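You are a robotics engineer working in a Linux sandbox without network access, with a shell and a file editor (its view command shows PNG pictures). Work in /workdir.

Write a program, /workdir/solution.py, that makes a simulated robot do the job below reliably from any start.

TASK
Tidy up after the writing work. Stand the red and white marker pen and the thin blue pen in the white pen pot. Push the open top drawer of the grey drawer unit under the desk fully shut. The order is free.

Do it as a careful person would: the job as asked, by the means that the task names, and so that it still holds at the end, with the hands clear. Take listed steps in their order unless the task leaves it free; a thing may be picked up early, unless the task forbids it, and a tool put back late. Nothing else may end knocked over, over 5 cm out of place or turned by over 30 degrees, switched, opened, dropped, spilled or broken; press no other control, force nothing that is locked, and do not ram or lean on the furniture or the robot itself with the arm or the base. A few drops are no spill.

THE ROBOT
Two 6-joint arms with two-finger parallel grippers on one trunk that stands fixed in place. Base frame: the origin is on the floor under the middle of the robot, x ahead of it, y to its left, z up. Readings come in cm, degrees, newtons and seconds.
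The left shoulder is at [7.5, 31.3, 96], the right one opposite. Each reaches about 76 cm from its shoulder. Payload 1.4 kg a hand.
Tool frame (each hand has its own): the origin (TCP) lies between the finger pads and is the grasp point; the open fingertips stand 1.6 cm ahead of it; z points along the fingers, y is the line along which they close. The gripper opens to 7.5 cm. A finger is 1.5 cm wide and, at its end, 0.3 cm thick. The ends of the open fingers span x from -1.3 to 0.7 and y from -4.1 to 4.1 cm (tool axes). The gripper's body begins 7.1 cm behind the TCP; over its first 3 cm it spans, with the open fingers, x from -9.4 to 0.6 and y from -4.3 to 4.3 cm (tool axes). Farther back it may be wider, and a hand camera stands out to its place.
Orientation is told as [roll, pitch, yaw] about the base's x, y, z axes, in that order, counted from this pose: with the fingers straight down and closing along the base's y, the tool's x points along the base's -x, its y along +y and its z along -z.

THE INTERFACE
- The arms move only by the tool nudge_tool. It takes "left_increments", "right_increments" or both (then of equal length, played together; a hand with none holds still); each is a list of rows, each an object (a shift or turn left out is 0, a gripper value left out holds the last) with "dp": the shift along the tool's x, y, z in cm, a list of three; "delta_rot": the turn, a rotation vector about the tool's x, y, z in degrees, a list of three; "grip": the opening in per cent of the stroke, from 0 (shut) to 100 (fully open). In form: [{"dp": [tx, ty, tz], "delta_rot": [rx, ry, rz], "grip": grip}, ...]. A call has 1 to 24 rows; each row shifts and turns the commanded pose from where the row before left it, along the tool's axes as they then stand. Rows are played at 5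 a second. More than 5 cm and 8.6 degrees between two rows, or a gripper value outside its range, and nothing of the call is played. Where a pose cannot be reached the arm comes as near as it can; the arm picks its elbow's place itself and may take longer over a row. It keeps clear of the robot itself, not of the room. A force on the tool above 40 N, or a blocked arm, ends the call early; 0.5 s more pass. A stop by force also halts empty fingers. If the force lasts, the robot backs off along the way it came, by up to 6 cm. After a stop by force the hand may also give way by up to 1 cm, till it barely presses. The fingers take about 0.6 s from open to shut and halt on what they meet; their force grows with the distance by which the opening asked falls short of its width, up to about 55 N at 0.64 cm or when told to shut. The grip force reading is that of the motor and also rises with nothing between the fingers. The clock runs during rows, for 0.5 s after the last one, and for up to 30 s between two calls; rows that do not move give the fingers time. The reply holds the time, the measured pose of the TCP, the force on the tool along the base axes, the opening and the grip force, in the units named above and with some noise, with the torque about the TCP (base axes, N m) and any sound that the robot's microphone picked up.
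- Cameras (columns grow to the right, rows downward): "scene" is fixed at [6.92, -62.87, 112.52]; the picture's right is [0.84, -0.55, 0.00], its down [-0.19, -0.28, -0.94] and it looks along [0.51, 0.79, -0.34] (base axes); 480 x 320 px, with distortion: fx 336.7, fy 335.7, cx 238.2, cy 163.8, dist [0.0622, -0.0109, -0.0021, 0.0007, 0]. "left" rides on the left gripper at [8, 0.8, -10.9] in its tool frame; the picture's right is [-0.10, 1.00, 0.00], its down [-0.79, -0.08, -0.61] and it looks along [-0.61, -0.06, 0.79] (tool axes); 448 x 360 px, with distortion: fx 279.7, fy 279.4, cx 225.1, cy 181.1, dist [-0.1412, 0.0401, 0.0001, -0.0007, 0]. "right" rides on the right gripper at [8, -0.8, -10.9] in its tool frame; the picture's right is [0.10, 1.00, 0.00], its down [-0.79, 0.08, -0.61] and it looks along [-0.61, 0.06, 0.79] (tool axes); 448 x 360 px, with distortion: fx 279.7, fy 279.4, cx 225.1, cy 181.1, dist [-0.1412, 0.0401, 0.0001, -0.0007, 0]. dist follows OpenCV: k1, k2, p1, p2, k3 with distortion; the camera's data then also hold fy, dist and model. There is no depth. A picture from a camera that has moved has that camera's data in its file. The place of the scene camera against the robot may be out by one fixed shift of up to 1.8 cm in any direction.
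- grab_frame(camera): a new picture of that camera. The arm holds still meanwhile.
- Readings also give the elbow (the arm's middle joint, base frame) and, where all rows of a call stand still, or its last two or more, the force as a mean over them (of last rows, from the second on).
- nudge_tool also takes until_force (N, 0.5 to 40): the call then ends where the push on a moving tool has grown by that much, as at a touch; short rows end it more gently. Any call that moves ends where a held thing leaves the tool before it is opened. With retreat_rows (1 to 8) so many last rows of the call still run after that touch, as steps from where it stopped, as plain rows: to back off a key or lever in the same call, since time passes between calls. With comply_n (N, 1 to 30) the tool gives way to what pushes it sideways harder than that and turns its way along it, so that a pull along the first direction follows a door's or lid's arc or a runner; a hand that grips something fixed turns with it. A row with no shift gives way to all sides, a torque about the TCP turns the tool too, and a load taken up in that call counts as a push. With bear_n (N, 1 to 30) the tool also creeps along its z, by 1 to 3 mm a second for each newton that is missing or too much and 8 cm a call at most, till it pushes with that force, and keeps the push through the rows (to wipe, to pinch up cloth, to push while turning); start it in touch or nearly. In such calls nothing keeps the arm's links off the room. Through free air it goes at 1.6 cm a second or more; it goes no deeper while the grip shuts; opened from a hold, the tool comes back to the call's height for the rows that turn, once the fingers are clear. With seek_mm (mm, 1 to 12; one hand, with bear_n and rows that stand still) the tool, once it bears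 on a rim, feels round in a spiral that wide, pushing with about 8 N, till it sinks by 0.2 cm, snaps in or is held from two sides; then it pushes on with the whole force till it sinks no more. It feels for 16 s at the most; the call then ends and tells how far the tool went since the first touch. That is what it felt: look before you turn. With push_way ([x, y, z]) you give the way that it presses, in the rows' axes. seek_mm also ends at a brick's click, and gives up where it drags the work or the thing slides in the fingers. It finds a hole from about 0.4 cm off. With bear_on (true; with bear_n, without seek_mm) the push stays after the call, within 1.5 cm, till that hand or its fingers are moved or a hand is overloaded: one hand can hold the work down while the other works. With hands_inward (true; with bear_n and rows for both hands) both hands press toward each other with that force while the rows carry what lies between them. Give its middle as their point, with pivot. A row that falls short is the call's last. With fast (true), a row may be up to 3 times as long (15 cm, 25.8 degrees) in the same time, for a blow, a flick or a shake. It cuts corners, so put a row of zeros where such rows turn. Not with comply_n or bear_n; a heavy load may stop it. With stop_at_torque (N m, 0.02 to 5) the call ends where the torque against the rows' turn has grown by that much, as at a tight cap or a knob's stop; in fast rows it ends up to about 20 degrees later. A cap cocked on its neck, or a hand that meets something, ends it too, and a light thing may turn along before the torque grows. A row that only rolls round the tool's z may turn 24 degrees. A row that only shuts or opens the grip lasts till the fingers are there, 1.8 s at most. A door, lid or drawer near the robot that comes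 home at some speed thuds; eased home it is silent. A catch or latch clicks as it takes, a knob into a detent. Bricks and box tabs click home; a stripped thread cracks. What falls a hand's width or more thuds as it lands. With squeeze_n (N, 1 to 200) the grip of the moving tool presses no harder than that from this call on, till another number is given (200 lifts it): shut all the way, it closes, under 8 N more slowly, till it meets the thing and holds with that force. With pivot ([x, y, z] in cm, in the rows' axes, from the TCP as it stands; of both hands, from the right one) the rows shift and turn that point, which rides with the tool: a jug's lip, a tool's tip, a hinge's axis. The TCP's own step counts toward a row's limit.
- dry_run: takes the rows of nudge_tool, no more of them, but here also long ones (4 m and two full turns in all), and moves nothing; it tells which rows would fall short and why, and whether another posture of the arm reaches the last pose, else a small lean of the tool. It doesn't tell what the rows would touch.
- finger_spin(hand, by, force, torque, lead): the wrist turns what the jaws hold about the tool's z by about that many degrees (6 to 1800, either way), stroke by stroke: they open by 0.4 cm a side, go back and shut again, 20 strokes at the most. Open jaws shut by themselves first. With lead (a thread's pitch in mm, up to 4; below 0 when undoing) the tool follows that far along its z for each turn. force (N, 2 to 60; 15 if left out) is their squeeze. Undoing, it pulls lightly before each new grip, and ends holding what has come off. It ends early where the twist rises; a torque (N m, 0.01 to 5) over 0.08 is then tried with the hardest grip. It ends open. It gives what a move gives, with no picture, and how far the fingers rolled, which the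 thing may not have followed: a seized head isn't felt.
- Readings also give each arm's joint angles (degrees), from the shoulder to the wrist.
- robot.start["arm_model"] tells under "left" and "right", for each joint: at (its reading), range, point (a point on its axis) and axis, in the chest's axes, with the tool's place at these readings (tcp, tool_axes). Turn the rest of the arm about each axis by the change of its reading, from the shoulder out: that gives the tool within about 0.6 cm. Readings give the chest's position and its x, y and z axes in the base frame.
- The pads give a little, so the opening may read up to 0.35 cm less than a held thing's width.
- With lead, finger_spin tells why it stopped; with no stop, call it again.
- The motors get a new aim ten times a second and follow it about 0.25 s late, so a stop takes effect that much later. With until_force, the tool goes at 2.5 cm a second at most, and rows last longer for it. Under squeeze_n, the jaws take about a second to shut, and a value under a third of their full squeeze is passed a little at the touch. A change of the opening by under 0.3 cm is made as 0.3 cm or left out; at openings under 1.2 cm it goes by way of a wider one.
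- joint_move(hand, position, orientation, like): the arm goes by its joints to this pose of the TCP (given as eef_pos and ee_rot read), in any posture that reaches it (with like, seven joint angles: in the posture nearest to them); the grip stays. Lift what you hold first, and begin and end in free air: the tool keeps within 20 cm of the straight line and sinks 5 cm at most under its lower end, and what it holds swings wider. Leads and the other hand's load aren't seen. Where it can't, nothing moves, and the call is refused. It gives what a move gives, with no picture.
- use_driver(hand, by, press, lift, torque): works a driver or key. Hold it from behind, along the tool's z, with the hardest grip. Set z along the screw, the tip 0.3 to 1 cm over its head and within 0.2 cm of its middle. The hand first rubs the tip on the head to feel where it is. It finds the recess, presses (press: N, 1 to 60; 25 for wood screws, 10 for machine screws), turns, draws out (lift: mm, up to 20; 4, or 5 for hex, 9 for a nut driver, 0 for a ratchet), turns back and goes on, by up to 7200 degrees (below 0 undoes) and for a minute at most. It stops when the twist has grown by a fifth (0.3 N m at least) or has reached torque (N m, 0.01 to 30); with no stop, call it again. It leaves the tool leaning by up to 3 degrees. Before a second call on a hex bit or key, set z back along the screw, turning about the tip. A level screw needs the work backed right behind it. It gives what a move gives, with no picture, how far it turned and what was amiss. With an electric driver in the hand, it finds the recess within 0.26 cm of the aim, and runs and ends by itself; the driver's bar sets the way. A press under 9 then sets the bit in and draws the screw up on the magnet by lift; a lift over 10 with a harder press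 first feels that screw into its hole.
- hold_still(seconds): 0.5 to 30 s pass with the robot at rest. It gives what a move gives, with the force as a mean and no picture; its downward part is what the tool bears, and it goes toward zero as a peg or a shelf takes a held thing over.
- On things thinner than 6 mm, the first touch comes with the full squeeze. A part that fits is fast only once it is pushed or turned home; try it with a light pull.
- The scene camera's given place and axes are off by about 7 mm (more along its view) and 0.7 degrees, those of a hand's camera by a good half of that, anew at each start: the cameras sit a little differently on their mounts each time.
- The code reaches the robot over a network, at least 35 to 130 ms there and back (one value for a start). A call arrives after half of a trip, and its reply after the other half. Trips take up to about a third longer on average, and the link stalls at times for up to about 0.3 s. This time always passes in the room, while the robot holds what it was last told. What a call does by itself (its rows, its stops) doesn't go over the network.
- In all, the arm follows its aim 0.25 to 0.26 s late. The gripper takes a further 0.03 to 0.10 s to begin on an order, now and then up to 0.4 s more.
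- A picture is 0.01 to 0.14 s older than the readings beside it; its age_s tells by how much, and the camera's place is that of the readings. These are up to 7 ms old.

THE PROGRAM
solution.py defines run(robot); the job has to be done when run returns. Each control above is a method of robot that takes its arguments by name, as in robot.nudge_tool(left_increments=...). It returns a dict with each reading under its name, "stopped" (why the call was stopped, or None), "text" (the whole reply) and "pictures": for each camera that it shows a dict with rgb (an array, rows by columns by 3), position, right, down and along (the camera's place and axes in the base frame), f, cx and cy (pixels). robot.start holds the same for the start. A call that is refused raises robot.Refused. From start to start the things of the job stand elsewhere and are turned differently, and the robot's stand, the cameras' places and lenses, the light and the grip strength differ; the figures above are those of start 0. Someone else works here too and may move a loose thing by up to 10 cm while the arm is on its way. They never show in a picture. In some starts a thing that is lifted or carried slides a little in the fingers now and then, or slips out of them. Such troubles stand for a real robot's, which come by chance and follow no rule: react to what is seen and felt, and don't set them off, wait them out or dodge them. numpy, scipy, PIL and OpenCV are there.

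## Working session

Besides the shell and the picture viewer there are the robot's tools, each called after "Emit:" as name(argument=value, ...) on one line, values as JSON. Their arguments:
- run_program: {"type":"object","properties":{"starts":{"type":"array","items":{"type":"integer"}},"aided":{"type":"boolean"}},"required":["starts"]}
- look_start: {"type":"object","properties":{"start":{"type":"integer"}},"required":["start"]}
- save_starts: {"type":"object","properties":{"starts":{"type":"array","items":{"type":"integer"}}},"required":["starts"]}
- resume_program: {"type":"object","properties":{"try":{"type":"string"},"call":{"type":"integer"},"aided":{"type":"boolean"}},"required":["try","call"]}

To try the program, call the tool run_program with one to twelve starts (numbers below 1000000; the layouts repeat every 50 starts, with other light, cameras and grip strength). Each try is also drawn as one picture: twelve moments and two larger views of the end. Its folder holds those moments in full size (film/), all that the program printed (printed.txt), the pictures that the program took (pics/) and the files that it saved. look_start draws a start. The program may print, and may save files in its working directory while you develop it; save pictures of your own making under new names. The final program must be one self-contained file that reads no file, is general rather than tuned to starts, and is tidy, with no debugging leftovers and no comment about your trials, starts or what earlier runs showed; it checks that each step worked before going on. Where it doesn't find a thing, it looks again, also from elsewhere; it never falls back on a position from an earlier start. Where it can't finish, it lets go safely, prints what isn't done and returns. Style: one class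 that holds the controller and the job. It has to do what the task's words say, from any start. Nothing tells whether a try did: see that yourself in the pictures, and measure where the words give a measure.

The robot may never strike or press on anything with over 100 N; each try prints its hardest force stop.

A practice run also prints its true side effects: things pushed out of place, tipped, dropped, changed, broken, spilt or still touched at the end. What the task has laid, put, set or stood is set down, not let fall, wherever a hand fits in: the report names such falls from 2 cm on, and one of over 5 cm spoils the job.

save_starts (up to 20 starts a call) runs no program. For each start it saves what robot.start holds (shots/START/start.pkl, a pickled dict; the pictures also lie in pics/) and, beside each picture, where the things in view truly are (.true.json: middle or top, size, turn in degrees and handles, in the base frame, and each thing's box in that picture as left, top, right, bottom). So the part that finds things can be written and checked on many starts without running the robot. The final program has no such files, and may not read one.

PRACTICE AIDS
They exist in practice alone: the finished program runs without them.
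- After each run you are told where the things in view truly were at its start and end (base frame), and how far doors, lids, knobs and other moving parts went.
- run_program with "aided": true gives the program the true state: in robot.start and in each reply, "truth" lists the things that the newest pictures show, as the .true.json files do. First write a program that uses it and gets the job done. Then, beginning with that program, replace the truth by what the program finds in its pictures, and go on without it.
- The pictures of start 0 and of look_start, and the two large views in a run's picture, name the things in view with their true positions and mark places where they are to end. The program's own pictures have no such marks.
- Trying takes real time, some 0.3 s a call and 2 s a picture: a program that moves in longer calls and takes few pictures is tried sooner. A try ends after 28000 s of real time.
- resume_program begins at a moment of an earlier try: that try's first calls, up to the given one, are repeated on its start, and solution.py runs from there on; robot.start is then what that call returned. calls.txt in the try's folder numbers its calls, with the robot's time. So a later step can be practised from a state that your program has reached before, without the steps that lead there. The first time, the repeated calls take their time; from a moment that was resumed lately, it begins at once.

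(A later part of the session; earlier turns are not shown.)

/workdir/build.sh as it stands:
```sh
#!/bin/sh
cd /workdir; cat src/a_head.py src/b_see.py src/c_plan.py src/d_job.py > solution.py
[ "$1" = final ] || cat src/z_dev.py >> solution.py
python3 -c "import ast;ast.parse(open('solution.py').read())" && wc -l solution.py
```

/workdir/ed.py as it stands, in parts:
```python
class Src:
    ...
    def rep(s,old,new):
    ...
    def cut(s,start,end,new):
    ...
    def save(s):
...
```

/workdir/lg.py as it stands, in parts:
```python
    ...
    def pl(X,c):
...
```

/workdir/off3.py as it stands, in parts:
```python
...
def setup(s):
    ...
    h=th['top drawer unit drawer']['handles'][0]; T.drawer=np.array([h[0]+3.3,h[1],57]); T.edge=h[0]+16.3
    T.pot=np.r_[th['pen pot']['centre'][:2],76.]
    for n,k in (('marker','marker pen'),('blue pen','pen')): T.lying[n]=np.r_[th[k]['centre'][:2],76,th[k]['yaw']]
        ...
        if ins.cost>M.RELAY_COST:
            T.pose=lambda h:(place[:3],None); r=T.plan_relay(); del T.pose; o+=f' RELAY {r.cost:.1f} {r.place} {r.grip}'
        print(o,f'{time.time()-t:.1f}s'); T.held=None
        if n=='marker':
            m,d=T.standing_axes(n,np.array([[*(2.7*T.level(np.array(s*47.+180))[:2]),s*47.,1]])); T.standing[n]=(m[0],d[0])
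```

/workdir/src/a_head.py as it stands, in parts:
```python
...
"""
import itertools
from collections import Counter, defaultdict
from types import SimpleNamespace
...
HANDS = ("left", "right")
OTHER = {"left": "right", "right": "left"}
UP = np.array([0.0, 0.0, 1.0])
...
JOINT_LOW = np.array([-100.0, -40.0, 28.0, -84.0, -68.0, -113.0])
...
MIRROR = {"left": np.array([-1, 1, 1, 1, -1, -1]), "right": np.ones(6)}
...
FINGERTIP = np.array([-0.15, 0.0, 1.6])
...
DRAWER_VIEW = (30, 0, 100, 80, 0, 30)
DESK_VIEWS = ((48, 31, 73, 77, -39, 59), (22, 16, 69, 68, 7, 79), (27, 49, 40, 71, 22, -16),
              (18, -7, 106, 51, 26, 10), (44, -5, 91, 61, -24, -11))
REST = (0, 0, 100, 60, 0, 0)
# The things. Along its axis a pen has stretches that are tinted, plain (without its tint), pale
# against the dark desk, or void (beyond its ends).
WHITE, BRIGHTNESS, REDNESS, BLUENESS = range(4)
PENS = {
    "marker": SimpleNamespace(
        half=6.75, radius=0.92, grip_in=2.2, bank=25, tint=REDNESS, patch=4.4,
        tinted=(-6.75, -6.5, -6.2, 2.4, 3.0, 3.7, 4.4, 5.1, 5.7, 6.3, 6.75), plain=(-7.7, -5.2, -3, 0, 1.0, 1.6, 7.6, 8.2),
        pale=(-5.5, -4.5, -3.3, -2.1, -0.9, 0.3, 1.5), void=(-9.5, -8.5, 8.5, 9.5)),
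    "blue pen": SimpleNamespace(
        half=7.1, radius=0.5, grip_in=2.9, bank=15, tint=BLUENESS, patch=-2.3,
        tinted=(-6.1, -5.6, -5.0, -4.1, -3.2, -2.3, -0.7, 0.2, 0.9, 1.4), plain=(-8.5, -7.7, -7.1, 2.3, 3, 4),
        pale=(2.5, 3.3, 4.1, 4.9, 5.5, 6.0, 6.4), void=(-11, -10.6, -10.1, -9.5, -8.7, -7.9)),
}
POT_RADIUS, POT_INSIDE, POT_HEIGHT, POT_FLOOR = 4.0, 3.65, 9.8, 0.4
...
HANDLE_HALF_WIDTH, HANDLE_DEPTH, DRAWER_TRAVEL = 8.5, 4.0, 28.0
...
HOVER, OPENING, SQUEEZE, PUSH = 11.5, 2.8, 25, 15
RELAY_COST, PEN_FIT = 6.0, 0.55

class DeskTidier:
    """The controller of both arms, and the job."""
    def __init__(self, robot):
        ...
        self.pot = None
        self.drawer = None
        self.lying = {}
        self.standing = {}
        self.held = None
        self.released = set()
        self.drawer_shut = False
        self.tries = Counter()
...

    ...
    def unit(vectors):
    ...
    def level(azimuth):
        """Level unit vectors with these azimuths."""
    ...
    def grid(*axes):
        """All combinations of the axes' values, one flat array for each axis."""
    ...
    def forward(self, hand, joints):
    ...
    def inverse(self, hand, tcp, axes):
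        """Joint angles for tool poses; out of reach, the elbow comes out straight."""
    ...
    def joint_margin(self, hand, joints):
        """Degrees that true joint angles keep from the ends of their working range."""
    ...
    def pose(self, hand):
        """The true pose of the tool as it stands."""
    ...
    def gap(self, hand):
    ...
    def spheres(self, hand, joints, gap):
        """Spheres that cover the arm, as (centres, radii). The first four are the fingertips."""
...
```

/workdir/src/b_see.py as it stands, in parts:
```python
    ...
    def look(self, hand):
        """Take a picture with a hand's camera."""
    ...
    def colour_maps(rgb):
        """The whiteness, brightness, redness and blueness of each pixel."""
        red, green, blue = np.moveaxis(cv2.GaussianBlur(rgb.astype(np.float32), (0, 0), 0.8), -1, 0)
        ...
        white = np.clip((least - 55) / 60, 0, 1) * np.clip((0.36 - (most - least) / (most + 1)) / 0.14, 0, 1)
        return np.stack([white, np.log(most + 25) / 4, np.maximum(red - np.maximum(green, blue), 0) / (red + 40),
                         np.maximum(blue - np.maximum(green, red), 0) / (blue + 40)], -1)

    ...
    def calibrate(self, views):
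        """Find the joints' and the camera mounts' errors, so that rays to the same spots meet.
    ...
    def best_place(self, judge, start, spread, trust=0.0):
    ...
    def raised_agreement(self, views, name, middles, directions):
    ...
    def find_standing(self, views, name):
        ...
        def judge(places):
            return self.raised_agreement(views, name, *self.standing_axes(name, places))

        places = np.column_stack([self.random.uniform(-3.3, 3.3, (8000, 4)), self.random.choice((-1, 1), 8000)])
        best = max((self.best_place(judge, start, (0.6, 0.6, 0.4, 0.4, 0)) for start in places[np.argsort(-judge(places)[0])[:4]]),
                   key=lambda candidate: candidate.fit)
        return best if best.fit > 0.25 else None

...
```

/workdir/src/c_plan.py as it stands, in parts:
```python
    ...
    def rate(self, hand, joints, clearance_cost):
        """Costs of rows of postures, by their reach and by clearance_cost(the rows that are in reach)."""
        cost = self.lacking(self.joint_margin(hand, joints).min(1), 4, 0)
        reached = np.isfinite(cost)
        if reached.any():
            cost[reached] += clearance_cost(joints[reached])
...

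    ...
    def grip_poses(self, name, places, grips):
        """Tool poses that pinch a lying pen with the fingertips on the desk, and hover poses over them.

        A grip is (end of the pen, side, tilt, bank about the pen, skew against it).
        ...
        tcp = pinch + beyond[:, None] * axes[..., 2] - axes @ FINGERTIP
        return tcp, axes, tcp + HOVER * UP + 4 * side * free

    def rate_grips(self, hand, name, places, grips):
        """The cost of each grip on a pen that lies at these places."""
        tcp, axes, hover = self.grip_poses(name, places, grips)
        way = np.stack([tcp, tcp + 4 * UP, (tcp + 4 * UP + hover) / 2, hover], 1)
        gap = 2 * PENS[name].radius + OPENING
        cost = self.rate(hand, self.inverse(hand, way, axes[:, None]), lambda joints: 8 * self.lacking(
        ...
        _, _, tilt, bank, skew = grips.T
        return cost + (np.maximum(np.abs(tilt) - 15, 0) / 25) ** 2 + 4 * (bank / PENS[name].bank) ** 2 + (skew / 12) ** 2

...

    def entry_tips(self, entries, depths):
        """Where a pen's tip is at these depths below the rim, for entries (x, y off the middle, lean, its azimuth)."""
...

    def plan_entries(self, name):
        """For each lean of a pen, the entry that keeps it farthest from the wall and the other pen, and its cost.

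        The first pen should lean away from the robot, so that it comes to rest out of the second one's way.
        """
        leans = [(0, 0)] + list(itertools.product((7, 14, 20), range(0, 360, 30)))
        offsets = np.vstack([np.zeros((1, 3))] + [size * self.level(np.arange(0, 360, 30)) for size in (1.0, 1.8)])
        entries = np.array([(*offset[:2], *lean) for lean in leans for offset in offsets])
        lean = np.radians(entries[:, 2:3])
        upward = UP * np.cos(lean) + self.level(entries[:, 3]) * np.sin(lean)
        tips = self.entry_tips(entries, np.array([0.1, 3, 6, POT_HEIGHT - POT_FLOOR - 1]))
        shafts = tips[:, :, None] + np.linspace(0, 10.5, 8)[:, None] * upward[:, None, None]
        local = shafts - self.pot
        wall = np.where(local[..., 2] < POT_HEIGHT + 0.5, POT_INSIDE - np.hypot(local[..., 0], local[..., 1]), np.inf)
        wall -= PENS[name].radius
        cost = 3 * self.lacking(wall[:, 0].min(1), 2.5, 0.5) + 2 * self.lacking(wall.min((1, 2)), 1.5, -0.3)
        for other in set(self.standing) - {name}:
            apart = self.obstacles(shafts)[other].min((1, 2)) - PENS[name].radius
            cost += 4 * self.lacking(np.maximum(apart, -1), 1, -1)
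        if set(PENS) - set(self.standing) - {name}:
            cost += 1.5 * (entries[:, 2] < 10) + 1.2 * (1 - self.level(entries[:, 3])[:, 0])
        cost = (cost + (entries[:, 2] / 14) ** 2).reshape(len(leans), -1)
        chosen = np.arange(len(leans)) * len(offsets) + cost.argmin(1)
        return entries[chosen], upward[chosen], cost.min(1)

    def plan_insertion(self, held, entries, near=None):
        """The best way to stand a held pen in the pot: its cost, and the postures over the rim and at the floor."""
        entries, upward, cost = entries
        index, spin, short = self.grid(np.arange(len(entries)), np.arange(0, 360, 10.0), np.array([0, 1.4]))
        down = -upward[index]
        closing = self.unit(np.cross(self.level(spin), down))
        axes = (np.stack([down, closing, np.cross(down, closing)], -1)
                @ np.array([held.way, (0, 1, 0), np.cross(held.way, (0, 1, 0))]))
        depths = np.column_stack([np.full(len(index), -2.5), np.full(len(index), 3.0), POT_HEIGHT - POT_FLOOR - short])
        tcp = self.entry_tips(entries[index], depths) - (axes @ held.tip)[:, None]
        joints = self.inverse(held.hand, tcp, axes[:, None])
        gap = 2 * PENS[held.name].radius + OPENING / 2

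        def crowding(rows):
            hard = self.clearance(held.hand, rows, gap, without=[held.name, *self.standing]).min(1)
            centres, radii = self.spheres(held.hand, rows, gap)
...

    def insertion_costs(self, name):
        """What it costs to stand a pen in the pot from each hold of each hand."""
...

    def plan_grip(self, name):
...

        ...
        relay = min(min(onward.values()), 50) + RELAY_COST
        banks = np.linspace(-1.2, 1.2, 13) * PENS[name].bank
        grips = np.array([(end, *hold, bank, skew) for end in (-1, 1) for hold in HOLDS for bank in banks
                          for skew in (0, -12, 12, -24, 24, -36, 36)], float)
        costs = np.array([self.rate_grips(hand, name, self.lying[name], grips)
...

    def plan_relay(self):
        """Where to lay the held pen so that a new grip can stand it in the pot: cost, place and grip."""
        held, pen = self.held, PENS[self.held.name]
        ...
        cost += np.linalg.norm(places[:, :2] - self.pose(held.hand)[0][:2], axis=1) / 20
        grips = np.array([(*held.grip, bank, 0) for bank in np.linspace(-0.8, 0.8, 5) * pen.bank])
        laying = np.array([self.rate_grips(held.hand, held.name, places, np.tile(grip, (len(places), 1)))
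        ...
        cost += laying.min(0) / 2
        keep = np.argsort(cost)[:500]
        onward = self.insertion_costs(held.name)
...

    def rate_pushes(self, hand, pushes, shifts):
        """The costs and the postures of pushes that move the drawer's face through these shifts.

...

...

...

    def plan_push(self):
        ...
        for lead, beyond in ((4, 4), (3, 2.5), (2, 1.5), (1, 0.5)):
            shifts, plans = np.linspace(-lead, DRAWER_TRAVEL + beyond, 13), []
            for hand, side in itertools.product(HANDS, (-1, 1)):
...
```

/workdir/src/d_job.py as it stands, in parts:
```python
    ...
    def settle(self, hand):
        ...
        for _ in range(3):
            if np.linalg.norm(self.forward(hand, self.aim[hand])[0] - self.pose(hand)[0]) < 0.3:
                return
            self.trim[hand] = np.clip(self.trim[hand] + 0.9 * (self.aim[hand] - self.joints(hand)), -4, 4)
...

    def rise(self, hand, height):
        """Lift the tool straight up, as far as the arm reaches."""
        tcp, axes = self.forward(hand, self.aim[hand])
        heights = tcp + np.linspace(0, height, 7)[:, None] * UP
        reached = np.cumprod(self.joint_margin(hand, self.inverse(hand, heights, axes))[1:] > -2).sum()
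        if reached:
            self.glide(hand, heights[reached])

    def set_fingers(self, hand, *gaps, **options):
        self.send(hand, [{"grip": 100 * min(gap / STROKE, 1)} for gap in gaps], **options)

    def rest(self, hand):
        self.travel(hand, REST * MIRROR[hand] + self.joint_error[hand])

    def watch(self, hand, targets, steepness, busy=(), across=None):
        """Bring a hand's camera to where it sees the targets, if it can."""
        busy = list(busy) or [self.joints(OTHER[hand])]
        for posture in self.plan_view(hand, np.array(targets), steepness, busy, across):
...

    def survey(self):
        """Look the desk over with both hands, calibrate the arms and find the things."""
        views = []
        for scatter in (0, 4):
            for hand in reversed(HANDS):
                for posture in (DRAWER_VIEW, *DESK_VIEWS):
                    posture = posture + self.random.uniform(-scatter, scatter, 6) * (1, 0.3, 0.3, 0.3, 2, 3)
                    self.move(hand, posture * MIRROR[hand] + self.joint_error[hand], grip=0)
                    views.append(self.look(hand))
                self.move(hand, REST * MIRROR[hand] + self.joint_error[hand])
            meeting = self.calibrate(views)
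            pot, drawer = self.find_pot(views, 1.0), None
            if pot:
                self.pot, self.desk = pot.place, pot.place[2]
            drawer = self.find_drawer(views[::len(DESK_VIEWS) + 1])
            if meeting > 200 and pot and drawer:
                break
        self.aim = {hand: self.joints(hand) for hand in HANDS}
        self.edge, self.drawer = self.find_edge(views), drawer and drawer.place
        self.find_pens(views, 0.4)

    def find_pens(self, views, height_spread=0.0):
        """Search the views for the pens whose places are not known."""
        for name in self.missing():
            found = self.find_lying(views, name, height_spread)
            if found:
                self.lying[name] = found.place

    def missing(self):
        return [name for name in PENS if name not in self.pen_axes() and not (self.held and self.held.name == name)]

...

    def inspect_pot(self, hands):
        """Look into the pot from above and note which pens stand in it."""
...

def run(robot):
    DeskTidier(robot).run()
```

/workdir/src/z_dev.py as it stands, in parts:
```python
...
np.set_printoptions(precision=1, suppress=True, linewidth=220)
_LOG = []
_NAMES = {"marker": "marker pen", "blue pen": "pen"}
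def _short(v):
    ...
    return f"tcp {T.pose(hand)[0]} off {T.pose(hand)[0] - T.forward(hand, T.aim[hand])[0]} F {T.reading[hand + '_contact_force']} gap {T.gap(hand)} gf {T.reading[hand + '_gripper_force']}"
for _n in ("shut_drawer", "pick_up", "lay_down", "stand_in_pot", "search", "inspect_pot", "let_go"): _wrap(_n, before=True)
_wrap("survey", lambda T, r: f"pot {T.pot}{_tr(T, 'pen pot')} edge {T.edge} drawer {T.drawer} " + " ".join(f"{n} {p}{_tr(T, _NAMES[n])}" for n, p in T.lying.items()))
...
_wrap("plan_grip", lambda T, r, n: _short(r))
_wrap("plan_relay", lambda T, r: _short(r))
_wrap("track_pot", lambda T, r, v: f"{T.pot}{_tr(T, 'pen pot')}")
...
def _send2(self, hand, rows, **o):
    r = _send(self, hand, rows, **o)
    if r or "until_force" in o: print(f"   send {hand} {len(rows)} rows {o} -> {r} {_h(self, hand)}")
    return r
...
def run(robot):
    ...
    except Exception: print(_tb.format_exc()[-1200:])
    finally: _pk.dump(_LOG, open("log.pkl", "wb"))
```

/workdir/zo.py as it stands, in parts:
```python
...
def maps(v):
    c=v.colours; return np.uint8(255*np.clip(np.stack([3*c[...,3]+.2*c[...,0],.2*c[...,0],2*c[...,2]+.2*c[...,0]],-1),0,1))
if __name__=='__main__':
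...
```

```bash
cd /workdir && python3 - <<'E'
from ed import Src
S=Src()
# ---- seeing
S.rep('WHITE, BRIGHTNESS, REDNESS, BLUENESS = range(4)','WHITE, BRIGHTNESS, DARKNESS, REDNESS, BLUENESS = range(5)')
S.rep('''against the dark desk, or void (beyond its ends).''','''against the dark desk, dark against the white pot, or void (beyond its ends).''')
S.rep('''pale=(-5.5, -4.5, -3.3, -2.1, -0.9, 0.3, 1.5), void''','''pale=(-5.5, -4.5, -3.3, -2.1, -0.9, 0.3, 1.5), dark=(), void''')
S.rep('''6.0, 6.4), void=(-11,''','''6.0, 6.4), dark=(1.2, 2.2, 3, 3.8, 4.6),
        void=(-11,''')
S.rep('grip_in=2.2, bank=25','grip_in=2.2, bank=27'); S.rep('grip_in=2.9, bank=15','grip_in=2.9, bank=20')
S.rep('''        return np.stack([white, np.log(most + 25) / 4, np.maximum(red - np.maximum(green, blue), 0) / (red + 40),
''','''        bright = np.log(most + 25) / 4
        return np.stack([white, bright, -bright, np.maximum(red - np.maximum(green, blue), 0) / (red + 40),
''')
S.rep('The whiteness, brightness, redness','The whiteness, brightness, darkness, redness')
S.rep('''            return self.raised_agreement(views, name, *self.standing_axes(name, places))
''','''            axes = self.standing_axes(name, places)
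            fit, strength, seen = self.raised_agreement(views, name, *axes)
            dark, darks = sum(self.ridges(view, name, *axes, PENS[name].dark, DARKNESS) for view in views).sum(-1)
            return fit + 0.6 * dark / (darks + 1), strength, seen
''')
S.rep('''        best = max((self.best_place(judge, start, (0.6, 0.6, 0.4, 0.4, 0)) for start in places[np.argsort(-judge(places)[0])[:4]]),
                   key=lambda candidate: candidate.fit)
        return best if best.fit > 0.25 else None''','''        starts = places[np.argsort(-judge(places)[0])[:4]]
        best = max((self.best_place(judge, start, (0.6, 0.6, 0.4, 0.4, 0)) for start in starts),
                   key=lambda candidate: candidate.fit)
        return best if best.fit > 0.3 else None''')
# ---- planning
S.rep('''        cost = self.lacking(self.joint_margin(hand, joints).min(1), 4, 0)
''','''        cost = self.lacking(self.joint_margin(hand, joints).min(1), 4, 0)
        cost += self.lacking(joints[..., 2].min(1), JOINT_LOW[2] + 16, JOINT_LOW[2] - 2)
''')
S.rep('''Tool poses that pinch a lying pen with the fingertips on the desk, and hover poses over them.
''','''The tool's ways from pinching a lying pen, fingertips on the desk, up to hovering; and its axes.
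''')
S.rep('''        return tcp, axes, tcp + HOVER * UP + 4 * side * free
''','''        back = self.unit(UP - axes[:, 2:, 1] * axes[..., 1])
        hover = HOVER * back + 4 * side * free
        return tcp[:, None] + np.stack([0 * back, 2.7 * back, 4.2 * back, 2.1 * back + hover / 2, hover], 1), axes
''')
S.rep('''        tcp, axes, hover = self.grip_poses(name, places, grips)
        way = np.stack([tcp, tcp + 4 * UP, (tcp + 4 * UP + hover) / 2, hover], 1)
''','''        way, axes = self.grip_poses(name, places, grips)
''')
S.rep('''        return cost + (np.maximum(np.abs(tilt) - 15, 0) / 25) ** 2 + 4 * (bank / PENS[name].bank) ** 2 + (skew / 12) ** 2''',
'''        cost += (np.maximum(np.abs(tilt) - 15, 0) / 25) ** 2
        return cost + 4 * (bank / PENS[name].bank) ** 2 + (skew / 10) ** 2''')
S.cut('    def plan_entries','    def insertion_costs','''    def plan_entries(self, name):
        """Entries of a pen by lean and by offset, and their costs by the room left to the wall and the other pen.

        The first pen should lean away from the robot, so that it comes to rest out of the second one's way.
        """
        leans = [(0, 0)] + list(itertools.product((7, 14, 20), range(0, 360, 30)))
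        offsets = np.vstack([np.zeros((1, 3))] + [size * self.level(np.arange(0, 360, 30)) for size in (1.0, 1.9)])
        entries = np.array([(*offset[:2], *lean) for lean in leans for offset in offsets])
        tips = self.entry_tips(entries, np.array([0.1, 3, 6, POT_HEIGHT - POT_FLOOR - 1]))
        shafts = tips[:, :, None] + np.linspace(0, 10.5, 8)[:, None] * self.entry_axes(entries)[:, None, None]
        local = shafts - self.pot
        wall = np.where(local[..., 2] < POT_HEIGHT + 0.5, POT_INSIDE - np.hypot(local[..., 0], local[..., 1]), np.inf)
        wall -= PENS[name].radius
        cost = 3 * self.lacking(wall[:, 0].min(1), 2.5, 0.5) + 2 * self.lacking(wall.min((1, 2)), 1.5, -0.3)
        for other in set(self.standing) - {name}:
            apart = self.obstacles(shafts)[other].min((1, 2)) - PENS[name].radius
            cost += 4 * self.lacking(np.maximum(apart, -1), 1, -1)
        if set(PENS) - set(self.standing) - {name}:
            cost += 2 * (entries[:, 2] < 10) + 0.8 * (1 - self.level(entries[:, 3])[:, 0])
        return entries.reshape(len(leans), -1, 4), (cost + (entries[:, 2] / 14) ** 2).reshape(len(leans), -1)

    def rate_insertions(self, held, entries, spins, shorts, others):
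        """Costs, postures and poses that bring a held pen from over the rim to the floor, or short of it."""
        down = -self.entry_axes(entries)
        closing = self.unit(np.cross(self.level(spins), down))
        axes = (np.stack([down, closing, np.cross(down, closing)], -1)
                @ np.array([held.way, (0, 1, 0), np.cross(held.way, (0, 1, 0))]))
        depths = np.stack(np.broadcast_arrays(-2.5, 3.0, POT_HEIGHT - POT_FLOOR - shorts), -1)
        tcp = self.entry_tips(entries, depths) - (axes @ held.tip)[:, None]
        joints = self.inverse(held.hand, tcp, axes[:, None])

        def crowding(rows):
            centres, radii = self.spheres(held.hand, rows, 2 * PENS[held.name].radius + OPENING / 2)
            room = {name: (apart - radii).min((1, 2)) for name, apart in self.obstacles(centres).items()}
            hard = np.min([apart for name, apart in room.items() if name not in self.standing], 0)
            return 5 * self.lacking(hard, 1.5, -0.3) + sum(3 * np.maximum(1.2 - room[name], 0) ** 2 for name in others)

        return 1.5 * shorts + self.rate(held.hand, joints, crowding), joints, tcp, axes

    def plan_insertion(self, held, choice, near=None):
        """The best way to stand a held pen in the pot; with near, one that begins close to that posture.

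        The best leans for each spin of the hand about the pen are found first, and then their offsets.
        """
        entries, costs = choice
        spins, leans, shorts = self.grid(np.arange(0, 360, 10.0), np.arange(len(entries)), np.array([0, 1.4]))
        cost = self.rate_insertions(held, entries[leans, costs.argmin(1)[leans]], spins, shorts, ())[0]
        cost = (cost + costs.min(1)[leans]).reshape(-1, 2 * len(entries))
        rows = (np.argsort(cost, 1)[:, :3] + cost.shape[1] * np.arange(len(cost))[:, None]).ravel()
        rows = np.append(rows[np.isfinite(cost.ravel()[rows])], cost.argmin())
        rows, offsets = self.grid(rows, np.arange(entries.shape[1]))
        cost, joints, tcp, axes = self.rate_insertions(held, entries[leans[rows], offsets], spins[rows], shorts[rows],
                                                       self.standing)
        cost += costs[leans[rows], offsets]
        for failed in self.failed["pot", held.name]:
            cost += 5 * np.exp(-np.linalg.norm(tcp[:, 1] - failed, axis=1) / 1.5)
        best = (cost + (0 if near is None else np.linalg.norm(joints[:, 0] - near, axis=1) / 25)).argmin()
        return SimpleNamespace(cost=cost[best], joints=joints[best], tcp=tcp[best], axes=axes[best],
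                               short=shorts[rows[best]])

''')
S.rep('''    def entry_tips(self''','''    def entry_axes(self, entries):
        """The direction from a pen's tip to its top, for each entry."""
        lean = np.radians(entries[:, 2:3])
        return UP * np.cos(lean) + self.level(entries[:, 3]) * np.sin(lean)

    def entry_tips(self''')
S.rep('banks = np.linspace(-1.2, 1.2, 13) *','banks = np.linspace(-1.6, 1.6, 17) *')
S.rep('(0, -12, 12, -24, 24, -36, 36)','(0, -10, 10, -20, 20)')
S.cut('        keep = np.argsort(cost)[:500]','    def rate_pushes','''        keep, regrip = np.argsort(cost)[:500], np.zeros(500)
        if self.pot is not None:
            onward = self.insertion_costs(held.name)
            regrip = np.min([onward[hand, side, tilt] + self.rate_grips(
                hand, held.name, places[keep], np.tile((end, side, tilt, bank * pen.bank, 0), (len(keep), 1)))
                for hand, side, tilt in sorted(onward, key=onward.get)[:6]
                for end in (-1, 1) for bank in (-0.4, 0, 0.4)], 0)
        best = (cost[keep] + np.minimum(regrip, 100)).argmin()
        if not np.isfinite(cost[keep[best]]):
            return None
        return SimpleNamespace(cost=cost[keep[best]] + regrip[best], place=places[keep[best]],
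                               grip=grips[laying[:, keep[best]].argmin()])

''')
S.rep('''cost, place and grip."""''','''cost, place and grip, or None."""''')
S.rep('np.linspace(-0.8, 0.8, 5) * pen.bank','np.linspace(-0.6, 0.6, 5) * pen.bank')
S.rep('np.linspace(-lead, DRAWER_TRAVEL + beyond, 13)','np.linspace(-lead, self.drawer_home - self.drawer[0] + beyond, 13)')
S.rep('''        self.drawer = None
''','''        self.drawer = None
        self.drawer_home = None
''')
S.rep('''        self.released = set()
''','')
# ---- moving
S.cut('    def rise(','    def set_fingers','''    def rise(self, hand, height):
        """Lift the tool straight up; at the end of the arm's reach it also draws back toward the shoulder."""
        tcp, axes = self.forward(hand, self.aim[hand])
        slants = UP + np.linspace(0, 1, 6)[:, None] * self.unit((self.base[hand] - tcp) * (1, 1, 0))
        joints = self.inverse(hand, tcp + np.linspace(0, height, 7)[1:, None, None] * slants, axes)
        within = self.joint_margin(hand, joints) > -2
        way = joints[np.arange(len(joints)), within.argmax(1)][:np.cumprod(within.any(1)).sum()]
        if len(way):
            self.move(hand, way, 0.4)

''')
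S.rep('''            if np.linalg.norm(self.forward(hand, self.aim[hand])[0] - self.pose(hand)[0]) < 0.3:
''','''            missing = np.linalg.norm(self.forward(hand, self.aim[hand])[0] - self.pose(hand)[0])
            if missing < 0.3 or self.joint_margin(hand, self.aim[hand]) < -3:
''')
S.cut('    def survey(','    def missing','''    def survey(self):
        """Look the desk over with both hands, calibrate the arms and find the things."""
        views = []
        for scatter in (0, 4):
            for hand in reversed(HANDS):
                for posture in (DRAWER_VIEW, *DESK_VIEWS):
                    self.move(hand, self.posture(hand, posture, scatter), grip=0)
                    views.append(self.look(hand))
                self.move(hand, self.posture(hand, REST))
            meeting = self.calibrate(views)
            pot = self.find_pot(views, 1.0)
            if pot:
                self.pot, self.desk = pot.place, pot.place[2]
            drawer = self.find_drawer(views[::len(DESK_VIEWS) + 1])
            if meeting > 200 and pot and drawer:
                break
        self.aim = {hand: self.joints(hand) for hand in HANDS}
        self.edge = self.find_edge(views)
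        if drawer:
            self.drawer, self.drawer_home = drawer.place, drawer.place[0] + DRAWER_TRAVEL
        self.find_pens(views)

    def find_pens(self, views):
        """Search the views for the pens whose places are not known."""
        for name in self.missing():
            found = self.find_lying(views, name)
            if found:
                self.lying[name] = found.place

''')
S.rep('''    def rest(self, hand):
        self.travel(hand, REST * MIRROR[hand] + self.joint_error[hand])
''','''    def posture(self, hand, angles, scatter=0):
        """A posture of the right arm as true joint angles of either arm, varied by the scatter."""
        angles = angles + self.random.uniform(-scatter, scatter, 6) * (1, 0.3, 0.3, 0.3, 2, 3)
        return angles * MIRROR[hand] + self.joint_error[hand]

    def rest(self, hand):
        self.travel(hand, self.posture(hand, REST))
''')
S.cut('    def inspect_pot(','def run(robot)','''    def inspect_pot(self):
        """Look into the pot from above and note which pens stand in it."""
        views = []
        for hand in self.free_hands():
            self.watch(hand, [self.pot + 2 * UP, self.pot + (POT_HEIGHT + 4) * UP], 58)
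            views.append(self.look(hand))
        self.track_pot(views)
        self.standing = {}
        self.find_pens(views)
        for name in self.missing() if self.pot is not None else ():
            found = self.find_standing(views, name)
            if found:
                self.standing[name] = tuple(rows[0] for rows in self.standing_axes(name, found.place[None]))

    def search(self):
        """Look from pose after pose for whatever has gone from its place, and at last into the pot."""
        views = []
        for hand in self.free_hands():
            self.rest(hand)
        for hand in self.free_hands():
            for angles in DESK_VIEWS[::-1]:
                posture = self.posture(hand, angles, 3 * (self.tries["search"] > 1))
                if self.plan_path(hand, posture) is not None:
                    self.travel(hand, posture, grip=0)
                    views.append(self.look(hand))
            self.rest(hand)
            if self.pot is None and views:
                found = self.find_pot(views)
                self.pot = found and found.place
            self.find_pens(views)
            if self.pot is not None and not self.missing():
                return
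        if self.pot is not None:
            self.inspect_pot()

    # ------------------------------------------------------------------ the job

    def shut_drawer(self):
        """Push the drawer's face with shut fingers until it goes no farther, and see that it has gone in."""
        plan = self.plan_push()
        if plan is None:
            raise RuntimeError("the drawer is out of reach")
        hand, postures = plan
        stations = self.forward(hand, postures)[0][:, 0]
        self.travel(hand, postures[0], grip=0)
        self.settle(hand)
        reached, stalls = self.pose(hand)[0][0], 0
        for _ in range(10):
            stopped = self.follow(hand, postures[stations > min(reached + 1, stations[-2])], 0.25,
                                  until_force=PUSH + 5 * stalls)
            stalls = stalls + 1 if self.pose(hand)[0][0] < reached + 0.4 else 0
            reached = max(reached, self.pose(hand)[0][0])
            if stalls == 2:
                break
        tcp, axes = self.pose(hand)
        self.drawer[0] = (tcp + axes @ FINGERTIP)[0]
        self.move(hand, postures[stations <= max(reached - 2, stations[0])][::-1][:6], 0.6)
        self.travel(hand, self.posture(hand, DRAWER_VIEW))
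        still_open = self.find_drawer([self.look(hand)])
        if still_open and np.abs(still_open.place - self.drawer)[1:].max() < 3 and still_open.place[0] < self.edge:
            self.drawer = still_open.place
        self.drawer_shut = stalls == 2 and (stopped or reached < stations[-1] - 1) and self.drawer[0] > self.edge
        self.rest(hand)

    def pick_up(self, name):
        """Hover over a lying pen, look again, and take it if it still lies as planned."""
        plan = self.plan_grip(name)
        if plan is None:
            raise RuntimeError(f"the {name} is out of reach")
        (hand, grip), width = plan, 2 * PENS[name].radius
        planned, pot = self.lying[name], self.pot
        way, axes = (rows[0] for rows in self.grip_poses(name, planned, grip[None]))
        busy = self.inverse(hand, way[[-1, 0]], axes)
        self.watch(OTHER[hand], [pot, pot + POT_HEIGHT * UP], 45, busy)
        self.travel(hand, busy[0], grip=width + OPENING + abs(grip[4]) / 30)

        views = [self.look(hand), self.look(OTHER[hand])]
        self.track_pot(views)
        self.track_lying(views, name)
        if self.pot is None or name not in self.lying:
            return
        place = self.lying[name]
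        if (max(np.linalg.norm(place[:2] - planned[:2]), np.linalg.norm(self.pot - pot)) > 2.5
                or np.cos(np.radians(place[3] - planned[3])) < 0.97
                or not np.isfinite(self.rate_grips(hand, name, place, grip[None])[0])):
            return
        way, axes = (rows[0] for rows in self.grip_poses(name, place, grip[None]))
        self.glide(hand, way[2], axes)
        self.glide(hand, way[1])
        self.settle(hand)
        self.failed[hand, name].append(grip)
        if self.touch_down(hand, way[0], 2.4) > 1.5 + OPENING / 2 * abs(axes[2, 1]):
            raise RuntimeError(f"the fingers met something over the {name}")
        self.set_fingers(hand, width + 1.0, width + 1.0)
        if abs(grip[3]) > 10:
            self.touch_down(hand, way[0] - 0.6 * UP, 1.8)
        self.set_fingers(hand, 0, 0, squeeze_n=SQUEEZE)
        del self.lying[name]
        if not width - 0.5 < self.gap(hand) < width + 0.7:
            self.set_fingers(hand, width + OPENING, width + OPENING)
            raise RuntimeError(f"the fingers missed the {name}")
        self.held = self.hold_of(hand, name, *grip[:3])
        self.rise(hand, 7)
        self.failed[hand, name].pop()

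    def let_go(self):
        """Open the fingers a little and draw them up from the pen."""
        hand, width = self.held.hand, 2 * PENS[self.held.name].radius
        self.held = None
        self.set_fingers(hand, *(width + np.array([0.4, 0.9, 1.5, 1.5, 1.5])))
        self.rise(hand, HOVER)

    def lay_down(self, relay):
        """Lay the held pen on the desk."""
        hand, name = self.held.hand, self.held.name
        way, axes = (rows[0] for rows in self.grip_poses(name, relay.place, relay.grip[None]))
        busy = self.inverse(hand, way[[-1, 2, 0]], axes)
        self.watch(OTHER[hand], [relay.place[:3]], 50, busy)
        self.travel(hand, busy[1])
        self.settle(hand)
        self.touch_down(hand, way[0], 2.4)
        self.let_go()
        self.lying[name] = relay.place
        self.relays[name] += 1
        self.failed["pot", name].clear()

    def stand_in_pot(self, plan):
        """Bring the held pen over the pot, correct by what the other hand sees, lower it to the floor and let go."""
        held = self.held
        hand, other, failed = held.hand, OTHER[held.hand], self.failed["pot", held.name]
        for _ in range(5):
            targets = [self.pot, self.pot + (POT_HEIGHT + 3) * UP, plan.tcp[0]]
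            self.watch(other, targets, 35, plan.joints, plan.axes[:, 1])
            self.travel(hand, plan.joints[0])
            self.settle(hand)
            view = self.look(other)
            self.track_pot([view])
            self.measure_held(view)
            if self.pot is None:
                return
            plan = self.plan_insertion(held, self.plan_entries(held.name), self.joints(hand))
            if not np.isfinite(plan.cost):
                return
            tcp, axes = self.pose(hand)
            if np.linalg.norm(plan.tcp[0] - tcp) < 2 and np.trace(plan.axes.T @ axes) > 2.9:
                break
        else:
            failed.append(plan.tcp[1])
            raise RuntimeError(f"the {held.name} does not come to rest over the pot")
        self.glide(hand, plan.tcp[0], plan.axes)
        self.glide(hand, plan.tcp[0] - 1.2 * UP)
        self.settle(hand)
        self.glide(hand, plan.tcp[1], pace=0.2)
        if self.pose(hand)[0][2] - plan.tcp[1][2] < 1.8:
            above = self.touch_down(hand, plan.tcp[2], 0.6 if plan.short else 1.8) + plan.short
            pot = self.pot
            self.track_pot([self.look(other)])
            if self.pot is not None and np.linalg.norm(self.pot - pot) < 2 and above < (2.2, 3.8)[len(failed) > 1]:
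                self.let_go()
                self.rest(hand)
                self.inspect_pot()
                return
        failed.append(plan.tcp[1])
        self.glide(hand, plan.tcp[1])
        self.glide(hand, plan.tcp[0])
        raise RuntimeError(f"the {held.name} did not go down into the pot")

    def deliver(self):
        """Stand the held pen in the pot, or lay it down for a better grip."""
        plan = self.plan_insertion(self.held, self.plan_entries(self.held.name))
        if plan.cost > RELAY_COST * (1 + self.relays[self.held.name]):
            relay = self.plan_relay()
            if relay and (relay.cost + 1 < plan.cost or not np.isfinite(plan.cost)):
                self.lay_down(relay)
                return
        if not np.isfinite(plan.cost):
            raise RuntimeError(f"the {self.held.name} cannot be brought to the pot")
        self.stand_in_pot(plan)

    def back_off(self):
        """Lift whatever hand is low over the desk."""
        for hand in HANDS:
            if self.desk - 2 < self.pose(hand)[0][2] < self.desk + HOVER + (4 if self.held else 0):
                self.rise(hand, 8)

    def next_step(self):
        """Do whatever is next. Returns True when nothing is left that could be done."""
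        waiting = [name for name in PENS if name in self.lying and self.tries[name] < MOST_TRIES]
        lost = self.pot is None or (self.missing() and not self.held)
        if not self.drawer_shut and self.drawer is not None and self.tries["drawer"] < 3:
            self.tries["drawer"] += 1
            self.shut_drawer()
        elif lost and self.tries["search"] < (1 if waiting and self.pot is not None else 2):
            self.tries["search"] += 1
            self.search()
        elif self.pot is not None and self.held:
            self.deliver()
        elif self.pot is not None and waiting:
            name = min(waiting, key=lambda name: self.tries[name] // 4)
            self.tries[name] += 1
            self.tries["search"] = 0
            self.pick_up(name)
        else:
            return True
        return False

    def put_away(self):
        """Lay down a pen that is still held, and bring the hands clear."""
        relay = self.held and self.plan_relay()
        if relay:
            self.lay_down(relay)
        for hand in HANDS:
            self.rest(hand)
        return True

    def persist(self, step, times):
        """Repeat a step, backing off after each setback, until it returns True."""
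        for _ in range(times):
            try:
                if step():
                    return
            except (RuntimeError, self.robot.Refused) as setback:
                print(f"Setback: {setback}.")
                with contextlib.suppress(RuntimeError, self.robot.Refused):
                    self.back_off()

    def run(self):
        self.survey()
        self.persist(self.next_step, 40)
        self.persist(self.put_away, 3)
        undone = [f"the {name} is not seen in the pot" for name in PENS if name not in self.standing]
        undone += [] if self.drawer_shut else ["the drawer is not known to be shut"]
        print(f"Not done: {'; '.join(undone)}." if undone else "Done: both pens stand in the pot, the drawer is shut.")


''')
S.rep('import itertools\n','import contextlib\nimport itertools\n')
S.rep('RELAY_COST, PEN_FIT = 6.0, 0.55','RELAY_COST, PEN_FIT, MOST_TRIES = 6.0, 0.55, 10')
S.rep('''busy = list(busy) or [self.joints(OTHER[hand])]''','''busy = busy if len(busy) else [self.joints(OTHER[hand])]''')
# ---- dev tail: full trace to a file, only a digest printed
S.rep('''_LOG = []
''','''_LOG = []; _TRACE = []; _print = print
def print(*a):
    t = " ".join(map(str, a)); _TRACE.append(t)
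    if t.startswith(("Setback", "Done", "Not done", "Traceback", "EXP")) or "Error" in t: _print(t[:160] if not "Error" in t else t)
''')
S.rep('''finally: _pk.dump(_LOG, open("log.pkl", "wb"))''','''finally: _pk.dump(_LOG, open("log.pkl", "wb")); open("trace.txt", "w").write("\\n".join(_TRACE))''')
S.rep('''_wrap("plan_relay"''','''_wrap("find_drawer", lambda T, r, v: _short(r))
_wrap("find_lying", lambda T, r, v, n: f"{n} {len(v)} {_short(r)}")
_wrap("settle", lambda T, r, h: f"trim {T.trim[h]} {_h(T, h)}")
_wrap("plan_relay"''')
S.rep('''for _n in ("shut_drawer"''','''_sip = DeskTidier.stand_in_pot
def _sip2(self, plan):
    print(f"   insertion cost {plan.cost:.1f} short {plan.short} up {-(plan.axes @ self.held.way) * 57} joints {plan.joints[0]}")
    return _sip(self, plan)
DeskTidier.stand_in_pot = _sip2
for _n in ("shut_drawer"''')
S.rep('''-> {r} {_h(self, hand)}")''','''-> {r and r[:70]} {_h(self, hand)}")''')
S.save()
t=open('off3.py').read()
t=t.replace("o+=f' RELAY {r.cost:.1f} {r.place} {r.grip}'","o+=f' RELAY {r.cost:.1f} {r.place} {r.grip}' if r else ' NO RELAY'").replace("T.pot=np.r_","T.drawer_home=T.drawer[0]+28; T.pot=np.r_")
t=t[:t.index("        if n=='marker':")]+"""        if n=='marker':
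            up=-(ins.axes@M.DeskTidier.hold_of(h,n,*g[:3]).way); pl=np.zeros(5); pl[4]=1
            if s%2: pl[:2]=-1.0*T.level(np.array(s*47.))[:2]; pl[2:4]=3*T.level(np.array(s*47.))[:2]
            m,d=T.standing_axes(n,pl[None]); T.standing[n]=(m[0],d[0])
"""
open('off3.py','w').write(t)
E
sed -i 's/c\[...,3\]/c[...,4]/; s/2\*c\[...,2\]/2*c[...,3]/' zo.py
./build.sh; (OMP_NUM_THREADS=1 python3 off3.py $(seq 0 19) > o1.txt & OMP_NUM_THREADS=1 python3 off3.py $(seq 20 39) > o2.txt; wait); cat o1.txt o2.txt | awk '{for(i=1;i<=NF;i++) if($i=="gc" && ($(i+1)>3 || $(i+3)>6.5)) print}' | cut -c1-190; grep -c RELAY o1.txt o2.txt; grep -h "NO " o1.txt o2.txt; grep -h marker o1.txt o2.txt | grep -o "lean [0-9]*" | sort | uniq -c
```

```text
1443 solution.py
 0 blue pen right [-1. -1. 45.  8. 10.] gc 3.5 ins 3.4 lean 14 short 0.0 best 1.6 10.1s
 4 blue pen right [ 1. -1. 25.  0.  0.] gc 0.2 ins inf lean 0 short 0.0 best 1.6 RELAY 2.3 [ 54.5 -12.   76.  270. ] [ 1. -1. 25.  0.  0.] 9.8s
15 blue pen right [-1. -1. 35. -4.  0.] gc 1.0 ins inf lean 0 short 0.0 best 1.6 RELAY 2.8 [ 54.5 -12.   76.   90. ] [-1. -1. 35.  0.  0.] 9.9s
16 marker   left  [ -1.    1.  -10.  -21.6 -10. ] gc 3.6 ins 1.8 lean 14 short 0.0 best 1.8 3.8s
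16 blue pen right [-1. -1. 25.  0.  0.] gc 0.2 ins inf lean 0 short 0.0 best 1.7 RELAY 2.5 [ 54.5 -12.   76.   90. ] [-1. -1. 25.  0.  0.] 9.3s
26 blue pen right [-1. -1. 10.  0.  0.] gc 0.0 ins inf lean 0 short 0.0 best 1.6 RELAY 2.1 [ 54.5 -18.   76.   90. ] [-1. -1. 10.  0.  0.] 10.4s
27 blue pen right [-1. -1. 25.  4.  0.] gc 0.3 ins inf lean 0 short 0.0 best 1.5 RELAY 2.4 [ 57. -18.  76.  75.] [-1. -1. 25.  0.  0.] 11.4s
31 blue pen right [ -1.   1.  20. -16. -10.] gc 3.7 ins 1.7 lean 0 short 0.0 best 1.6 10.7s
32 blue pen right [ 1. -1. 35. 24. 20.] gc 10.7 ins 6.3 lean 20 short 1.4 best 1.6 RELAY 2.7 [ 59.5 -18.   76.  255. ] [ 1. -1. 35.  0.  0.] 10.4s
36 marker   left  [  1.    1.  -10.   21.6  10. ] gc 3.9 ins 1.8 lean 14 short 0.0 best 1.8 4.9s
o1.txt:3
o2.txt:3
      5 lean 0
     35 lean 14
```

```bash
cd /workdir && cat > exp_bank.py <<'E'

def _exp(self):
    self.survey()
    name = "blue pen"
    for end, tilt, bank, skew in ((-1, 10, 24, 0), (1, 10, 24, 0), (-1, 0, 32, 0), (1, 0, 32, 0), (-1, 30, 24, 20), (1, 30, 24, 20), (-1, 10, 28, 10), (1, 10, 28, 10), (-1, 0, 38, 0), (1, 0, 38, 0)):
        def pg(n):
            grips = np.array([(end, sd, tilt, b * bank, k * skew) for sd in (-1, 1) for b in (-1, 1) for k in (-1, 1)], float)
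            c = np.array([self.rate_grips(h, n, self.lying[n], grips) for h in HANDS])
            h, g = np.unravel_index(c.argmin(), c.shape)
            return (HANDS[h], grips[g]) if np.isfinite(c.min()) else None
        self.plan_grip = pg
        try:
            if name not in self.lying: self.search()
            home = self.lying[name].copy(); g = pg(name)
            for _ in range(2):
                if not self.held and name in self.lying: self.pick_up(name)
            if self.held:
                self.robot.hold_still(seconds=1)
                print(f"EXP {g[1]} ok gap {self.gap(self.held.hand)}")
                self.lay_down(SimpleNamespace(place=home, grip=np.array([*self.held.grip, 0, 0])))
        except RuntimeError as e:
            print(f"EXP {end, tilt, bank, skew} {e}"); self.back_off()
DeskTidier.run = _exp
E
./build.sh && cat exp_bank.py >> solution.py
```

```text
1443 solution.py
```

Emit:
run_program(starts=[10,29], aided=true)

```text
start 10: the program crashed; ended at 499 s after 273 calls; force stops 6, the hardest at 40 N; side effects: none; picture: runs/008_start10/film.png
truly, at the start (base frame, cm): marker pen middle [57.3, 9.6, 76.9], turned 4.0 degrees; pen pot middle [55.6, -0.5, 80.9], turned -3.0 degrees; pen middle [53.8, -23.6, 76.5], turned -123.0 degrees; top drawer unit drawer middle [51.3, -6.0, 50.3], slid to 28.0 (shut 0.0, open 45.5); memory stick cap middle [73.9, 15.3, 76.5], turned -85.0 degrees; bench video light middle [36.0, -69.6, 99.7], turned -36.0 degrees; memory stick cap middle [73.9, 10.8, 76.5], turned -85.0 degrees; water bottle middle [81.0, -27.0, 86.6], turned -90.0 degrees; memory stick middle [76.2, 15.5, 76.5], turned -85.0 degrees; lid middle [81.0, -27.0, 97.0], turned -90.0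 degrees; memory stick middle [76.2, 11.0, 76.5], turned -85.0 degrees; cd case middle [82.0, 27.0, 76.5], turned -91.0 degrees; cd case middle [78.5, 48.0, 76.5], turned -87.0 degrees; music disc middle [82.5, 27.0, 76.5], turned -91.0 degrees
truly, at the end (base frame, cm): marker pen middle [57.3, 9.6, 76.9], turned 4.0 degrees; pen pot middle [55.6, -0.5, 80.9], turned -3.0 degrees; pen middle [54.9, -37.2, 76.6], turned -110.0 degrees; top drawer unit drawer middle [51.3, -6.0, 50.3], slid to 28.0 (shut 0.0, open 45.5); lid middle [81.0, -27.0, 97.0], turned -90.0 degrees; water bottle middle [81.0, -27.0, 86.6], turned -90.0 degrees; bench video light middle [36.0, -69.6, 99.7], turned -36.0 degrees; headphones middle [90.0, -44.0, 79.7], turned -90.0 degrees; mug middle [78.0, 0.0, 80.7], turned -70.0 degrees; memory stick cap middle [73.9, 10.8, 76.5], turned -85.0 degrees
truly, parts that move: top drawer unit drawer slides from 0 (shut) to 455 (open) mm: 280 at the start, 280 to 280 on the way, 280 at the end; cd case lid turns from 0 (shut) to 175 (open) degrees: -0 at the start, -0 to -0 on the way, -0 at the end
EXP (-1, 10, 24, 0) the fingers missed the blue pen
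EXP (1, 10, 24, 0) the fingers missed the blue pen
EXP [-1.  1.  0. 32.  0.] ok gap 0.78
EXP [  1.  -1.   0. -32.   0.] ok gap 0.82
EXP (-1, 30, 24, 20) the fingers missed the blue pen
EXP (1, 30, 24, 20) the fingers missed the blue pen
EXP [-1. -1. 10. 28. 10.] ok gap 0.83
EXP (-1, 0, 38, 0) the fingers missed the blue pen
EXP [  1.  -1.   0. -38.   0.] ok gap 1.53
Traceback (most recent call last):
  File "solution.py", line 1443, in run
    finally: _pk.dump(_LOG, open("log.pkl", "wb")); open("trace.txt", "w").write("\n".join(_TRACE))
             ~~~~~~~~^^^^^^^^^^^^^^^^^^^^^^^^^^^^^
AttributeError: Can't get local object '_exp.<locals>.pg'

start 29: the program crashed; ended at 149 s after 80 calls; force stops 2, the hardest at 40 N; side effects: pen is still touched; picture: runs/008_start29/film.png
truly, at the start (base frame, cm): marker pen middle [57.4, 3.6, 76.9], turned -86.0 degrees; pen pot middle [45.5, 8.2, 80.9], turned 40.0 degrees; pen middle [50.6, -17.1, 76.5], turned 48.0 degrees; top drawer unit drawer middle [46.3, -6.0, 50.3], slid to 28.0 (shut 0.0, open 45.5); memory stick cap middle [68.9, 15.3, 76.5], turned -85.0 degrees; water bottle middle [76.0, -27.0, 86.6], turned -90.0 degrees; memory stick cap middle [68.9, 10.8, 76.5], turned -85.0 degrees; memory stick middle [71.2, 15.5, 76.5], turned -85.0 degrees; lid middle [76.0, -27.0, 97.0], turned -90.0 degrees; cd case middle [77.0, 27.0, 76.5], turned -91.0 degrees; memory stick middle [71.2, 11.0, 76.5], turned -85.0 degrees; cd case middle [73.5, 48.0, 76.5], turned -87.0 degrees; cd case lid middle [77.7, 27.0, 76.9], turned to -0.0 degrees (shut 0.0, open 175.0); cd case lid middle [74.2, 48.0, 76.9], turned to -0.0 degrees (shut 0.0, open 175.0); bench video light middle [31.0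, -69.6, 99.7], turned -36.0 degrees; mug middle [73.0, 0.0, 80.7], turned -70.0 degrees
truly, at the end (base frame, cm): marker pen middle [57.4, 3.6, 76.9], turned -86.0 degrees; pen pot middle [45.5, 8.2, 80.9], turned 40.0 degrees; pen middle [51.9, -17.8, 83.2], turned 47.0 degrees; top drawer unit drawer middle [46.3, -6.0, 50.3], slid to 28.0 (shut 0.0, open 45.5); mug middle [73.0, 0.0, 80.7], turned -70.0 degrees; water bottle middle [76.0, -27.0, 86.6], turned -90.0 degrees; lid middle [76.0, -27.0, 97.0], turned -90.0 degrees; memory stick cap middle [68.9, 10.8, 76.5], turned -85.0 degrees; memory stick middle [71.2, 11.0, 76.5], turned -85.0 degrees; memory stick cap middle [68.9, 15.3, 76.5], turned -85.0 degrees; memory stick middle [71.2, 15.5, 76.5], turned -85.0 degrees; sponge middle [94.0, -15.0, 77.6]; headphones middle [85.0, -44.0, 79.7], turned -90.0 degrees
truly, parts that move: top drawer unit drawer slides from 0 (shut) to 455 (open) mm: 280 at the start, 280 to 280 on the way, 280 at the end; cd case lid turns from 0 (shut) to 175 (open) degrees: -0 at the start, -0 to -0 on the way, -0 at the end; cd case lid turns from 0 (shut) to 175 (open) degrees: -0 at the start, -0 to -0 on the way, -0 at the end; cd case lid turns from 0 (shut) to 175 (open) degrees: -0 at the start, -0 to -0 on the way, -0 at the end
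EXP [ -1.  -1.  10. -24.   0.] ok gap 0.88
EXP [ 1.  1. 10. 24.  0.] ok gap 0.78
EXP (1, 10, 24, 0) the right arm was stopped: stopped in row 1 (right hand): the force on the tool passed its limit at 40 N (the readings are from after the sto
Traceback (most recent call last):
  File "solution.py", line 1441, in run
    try: _run(robot)
         ~~~~^^^^^^^
  File "solution.py", line 1364, in run
    DeskTidier(robot).run()
    ~~~~~~~~~~~~~~~~~~~~~^^
  File "solution.py", line 1457, in _exp
    home = self.lying[name].copy(); g = pg(name)
           ~~~~~~~~~~^^^^^^
KeyError: 'blue pen'

Traceback (most recent call last):
  File "solution.py", line 1443, in run
    finally: _pk.dump(_LOG, open("log.pkl", "wb")); open("trace.txt", "w").write("\n".join(_TRACE))
             ~~~~~~~~^^^^^^^^^^^^^^^^^^^^^^^^^^^^^
AttributeError: Can't get local object '_exp.<locals>.pg'
```

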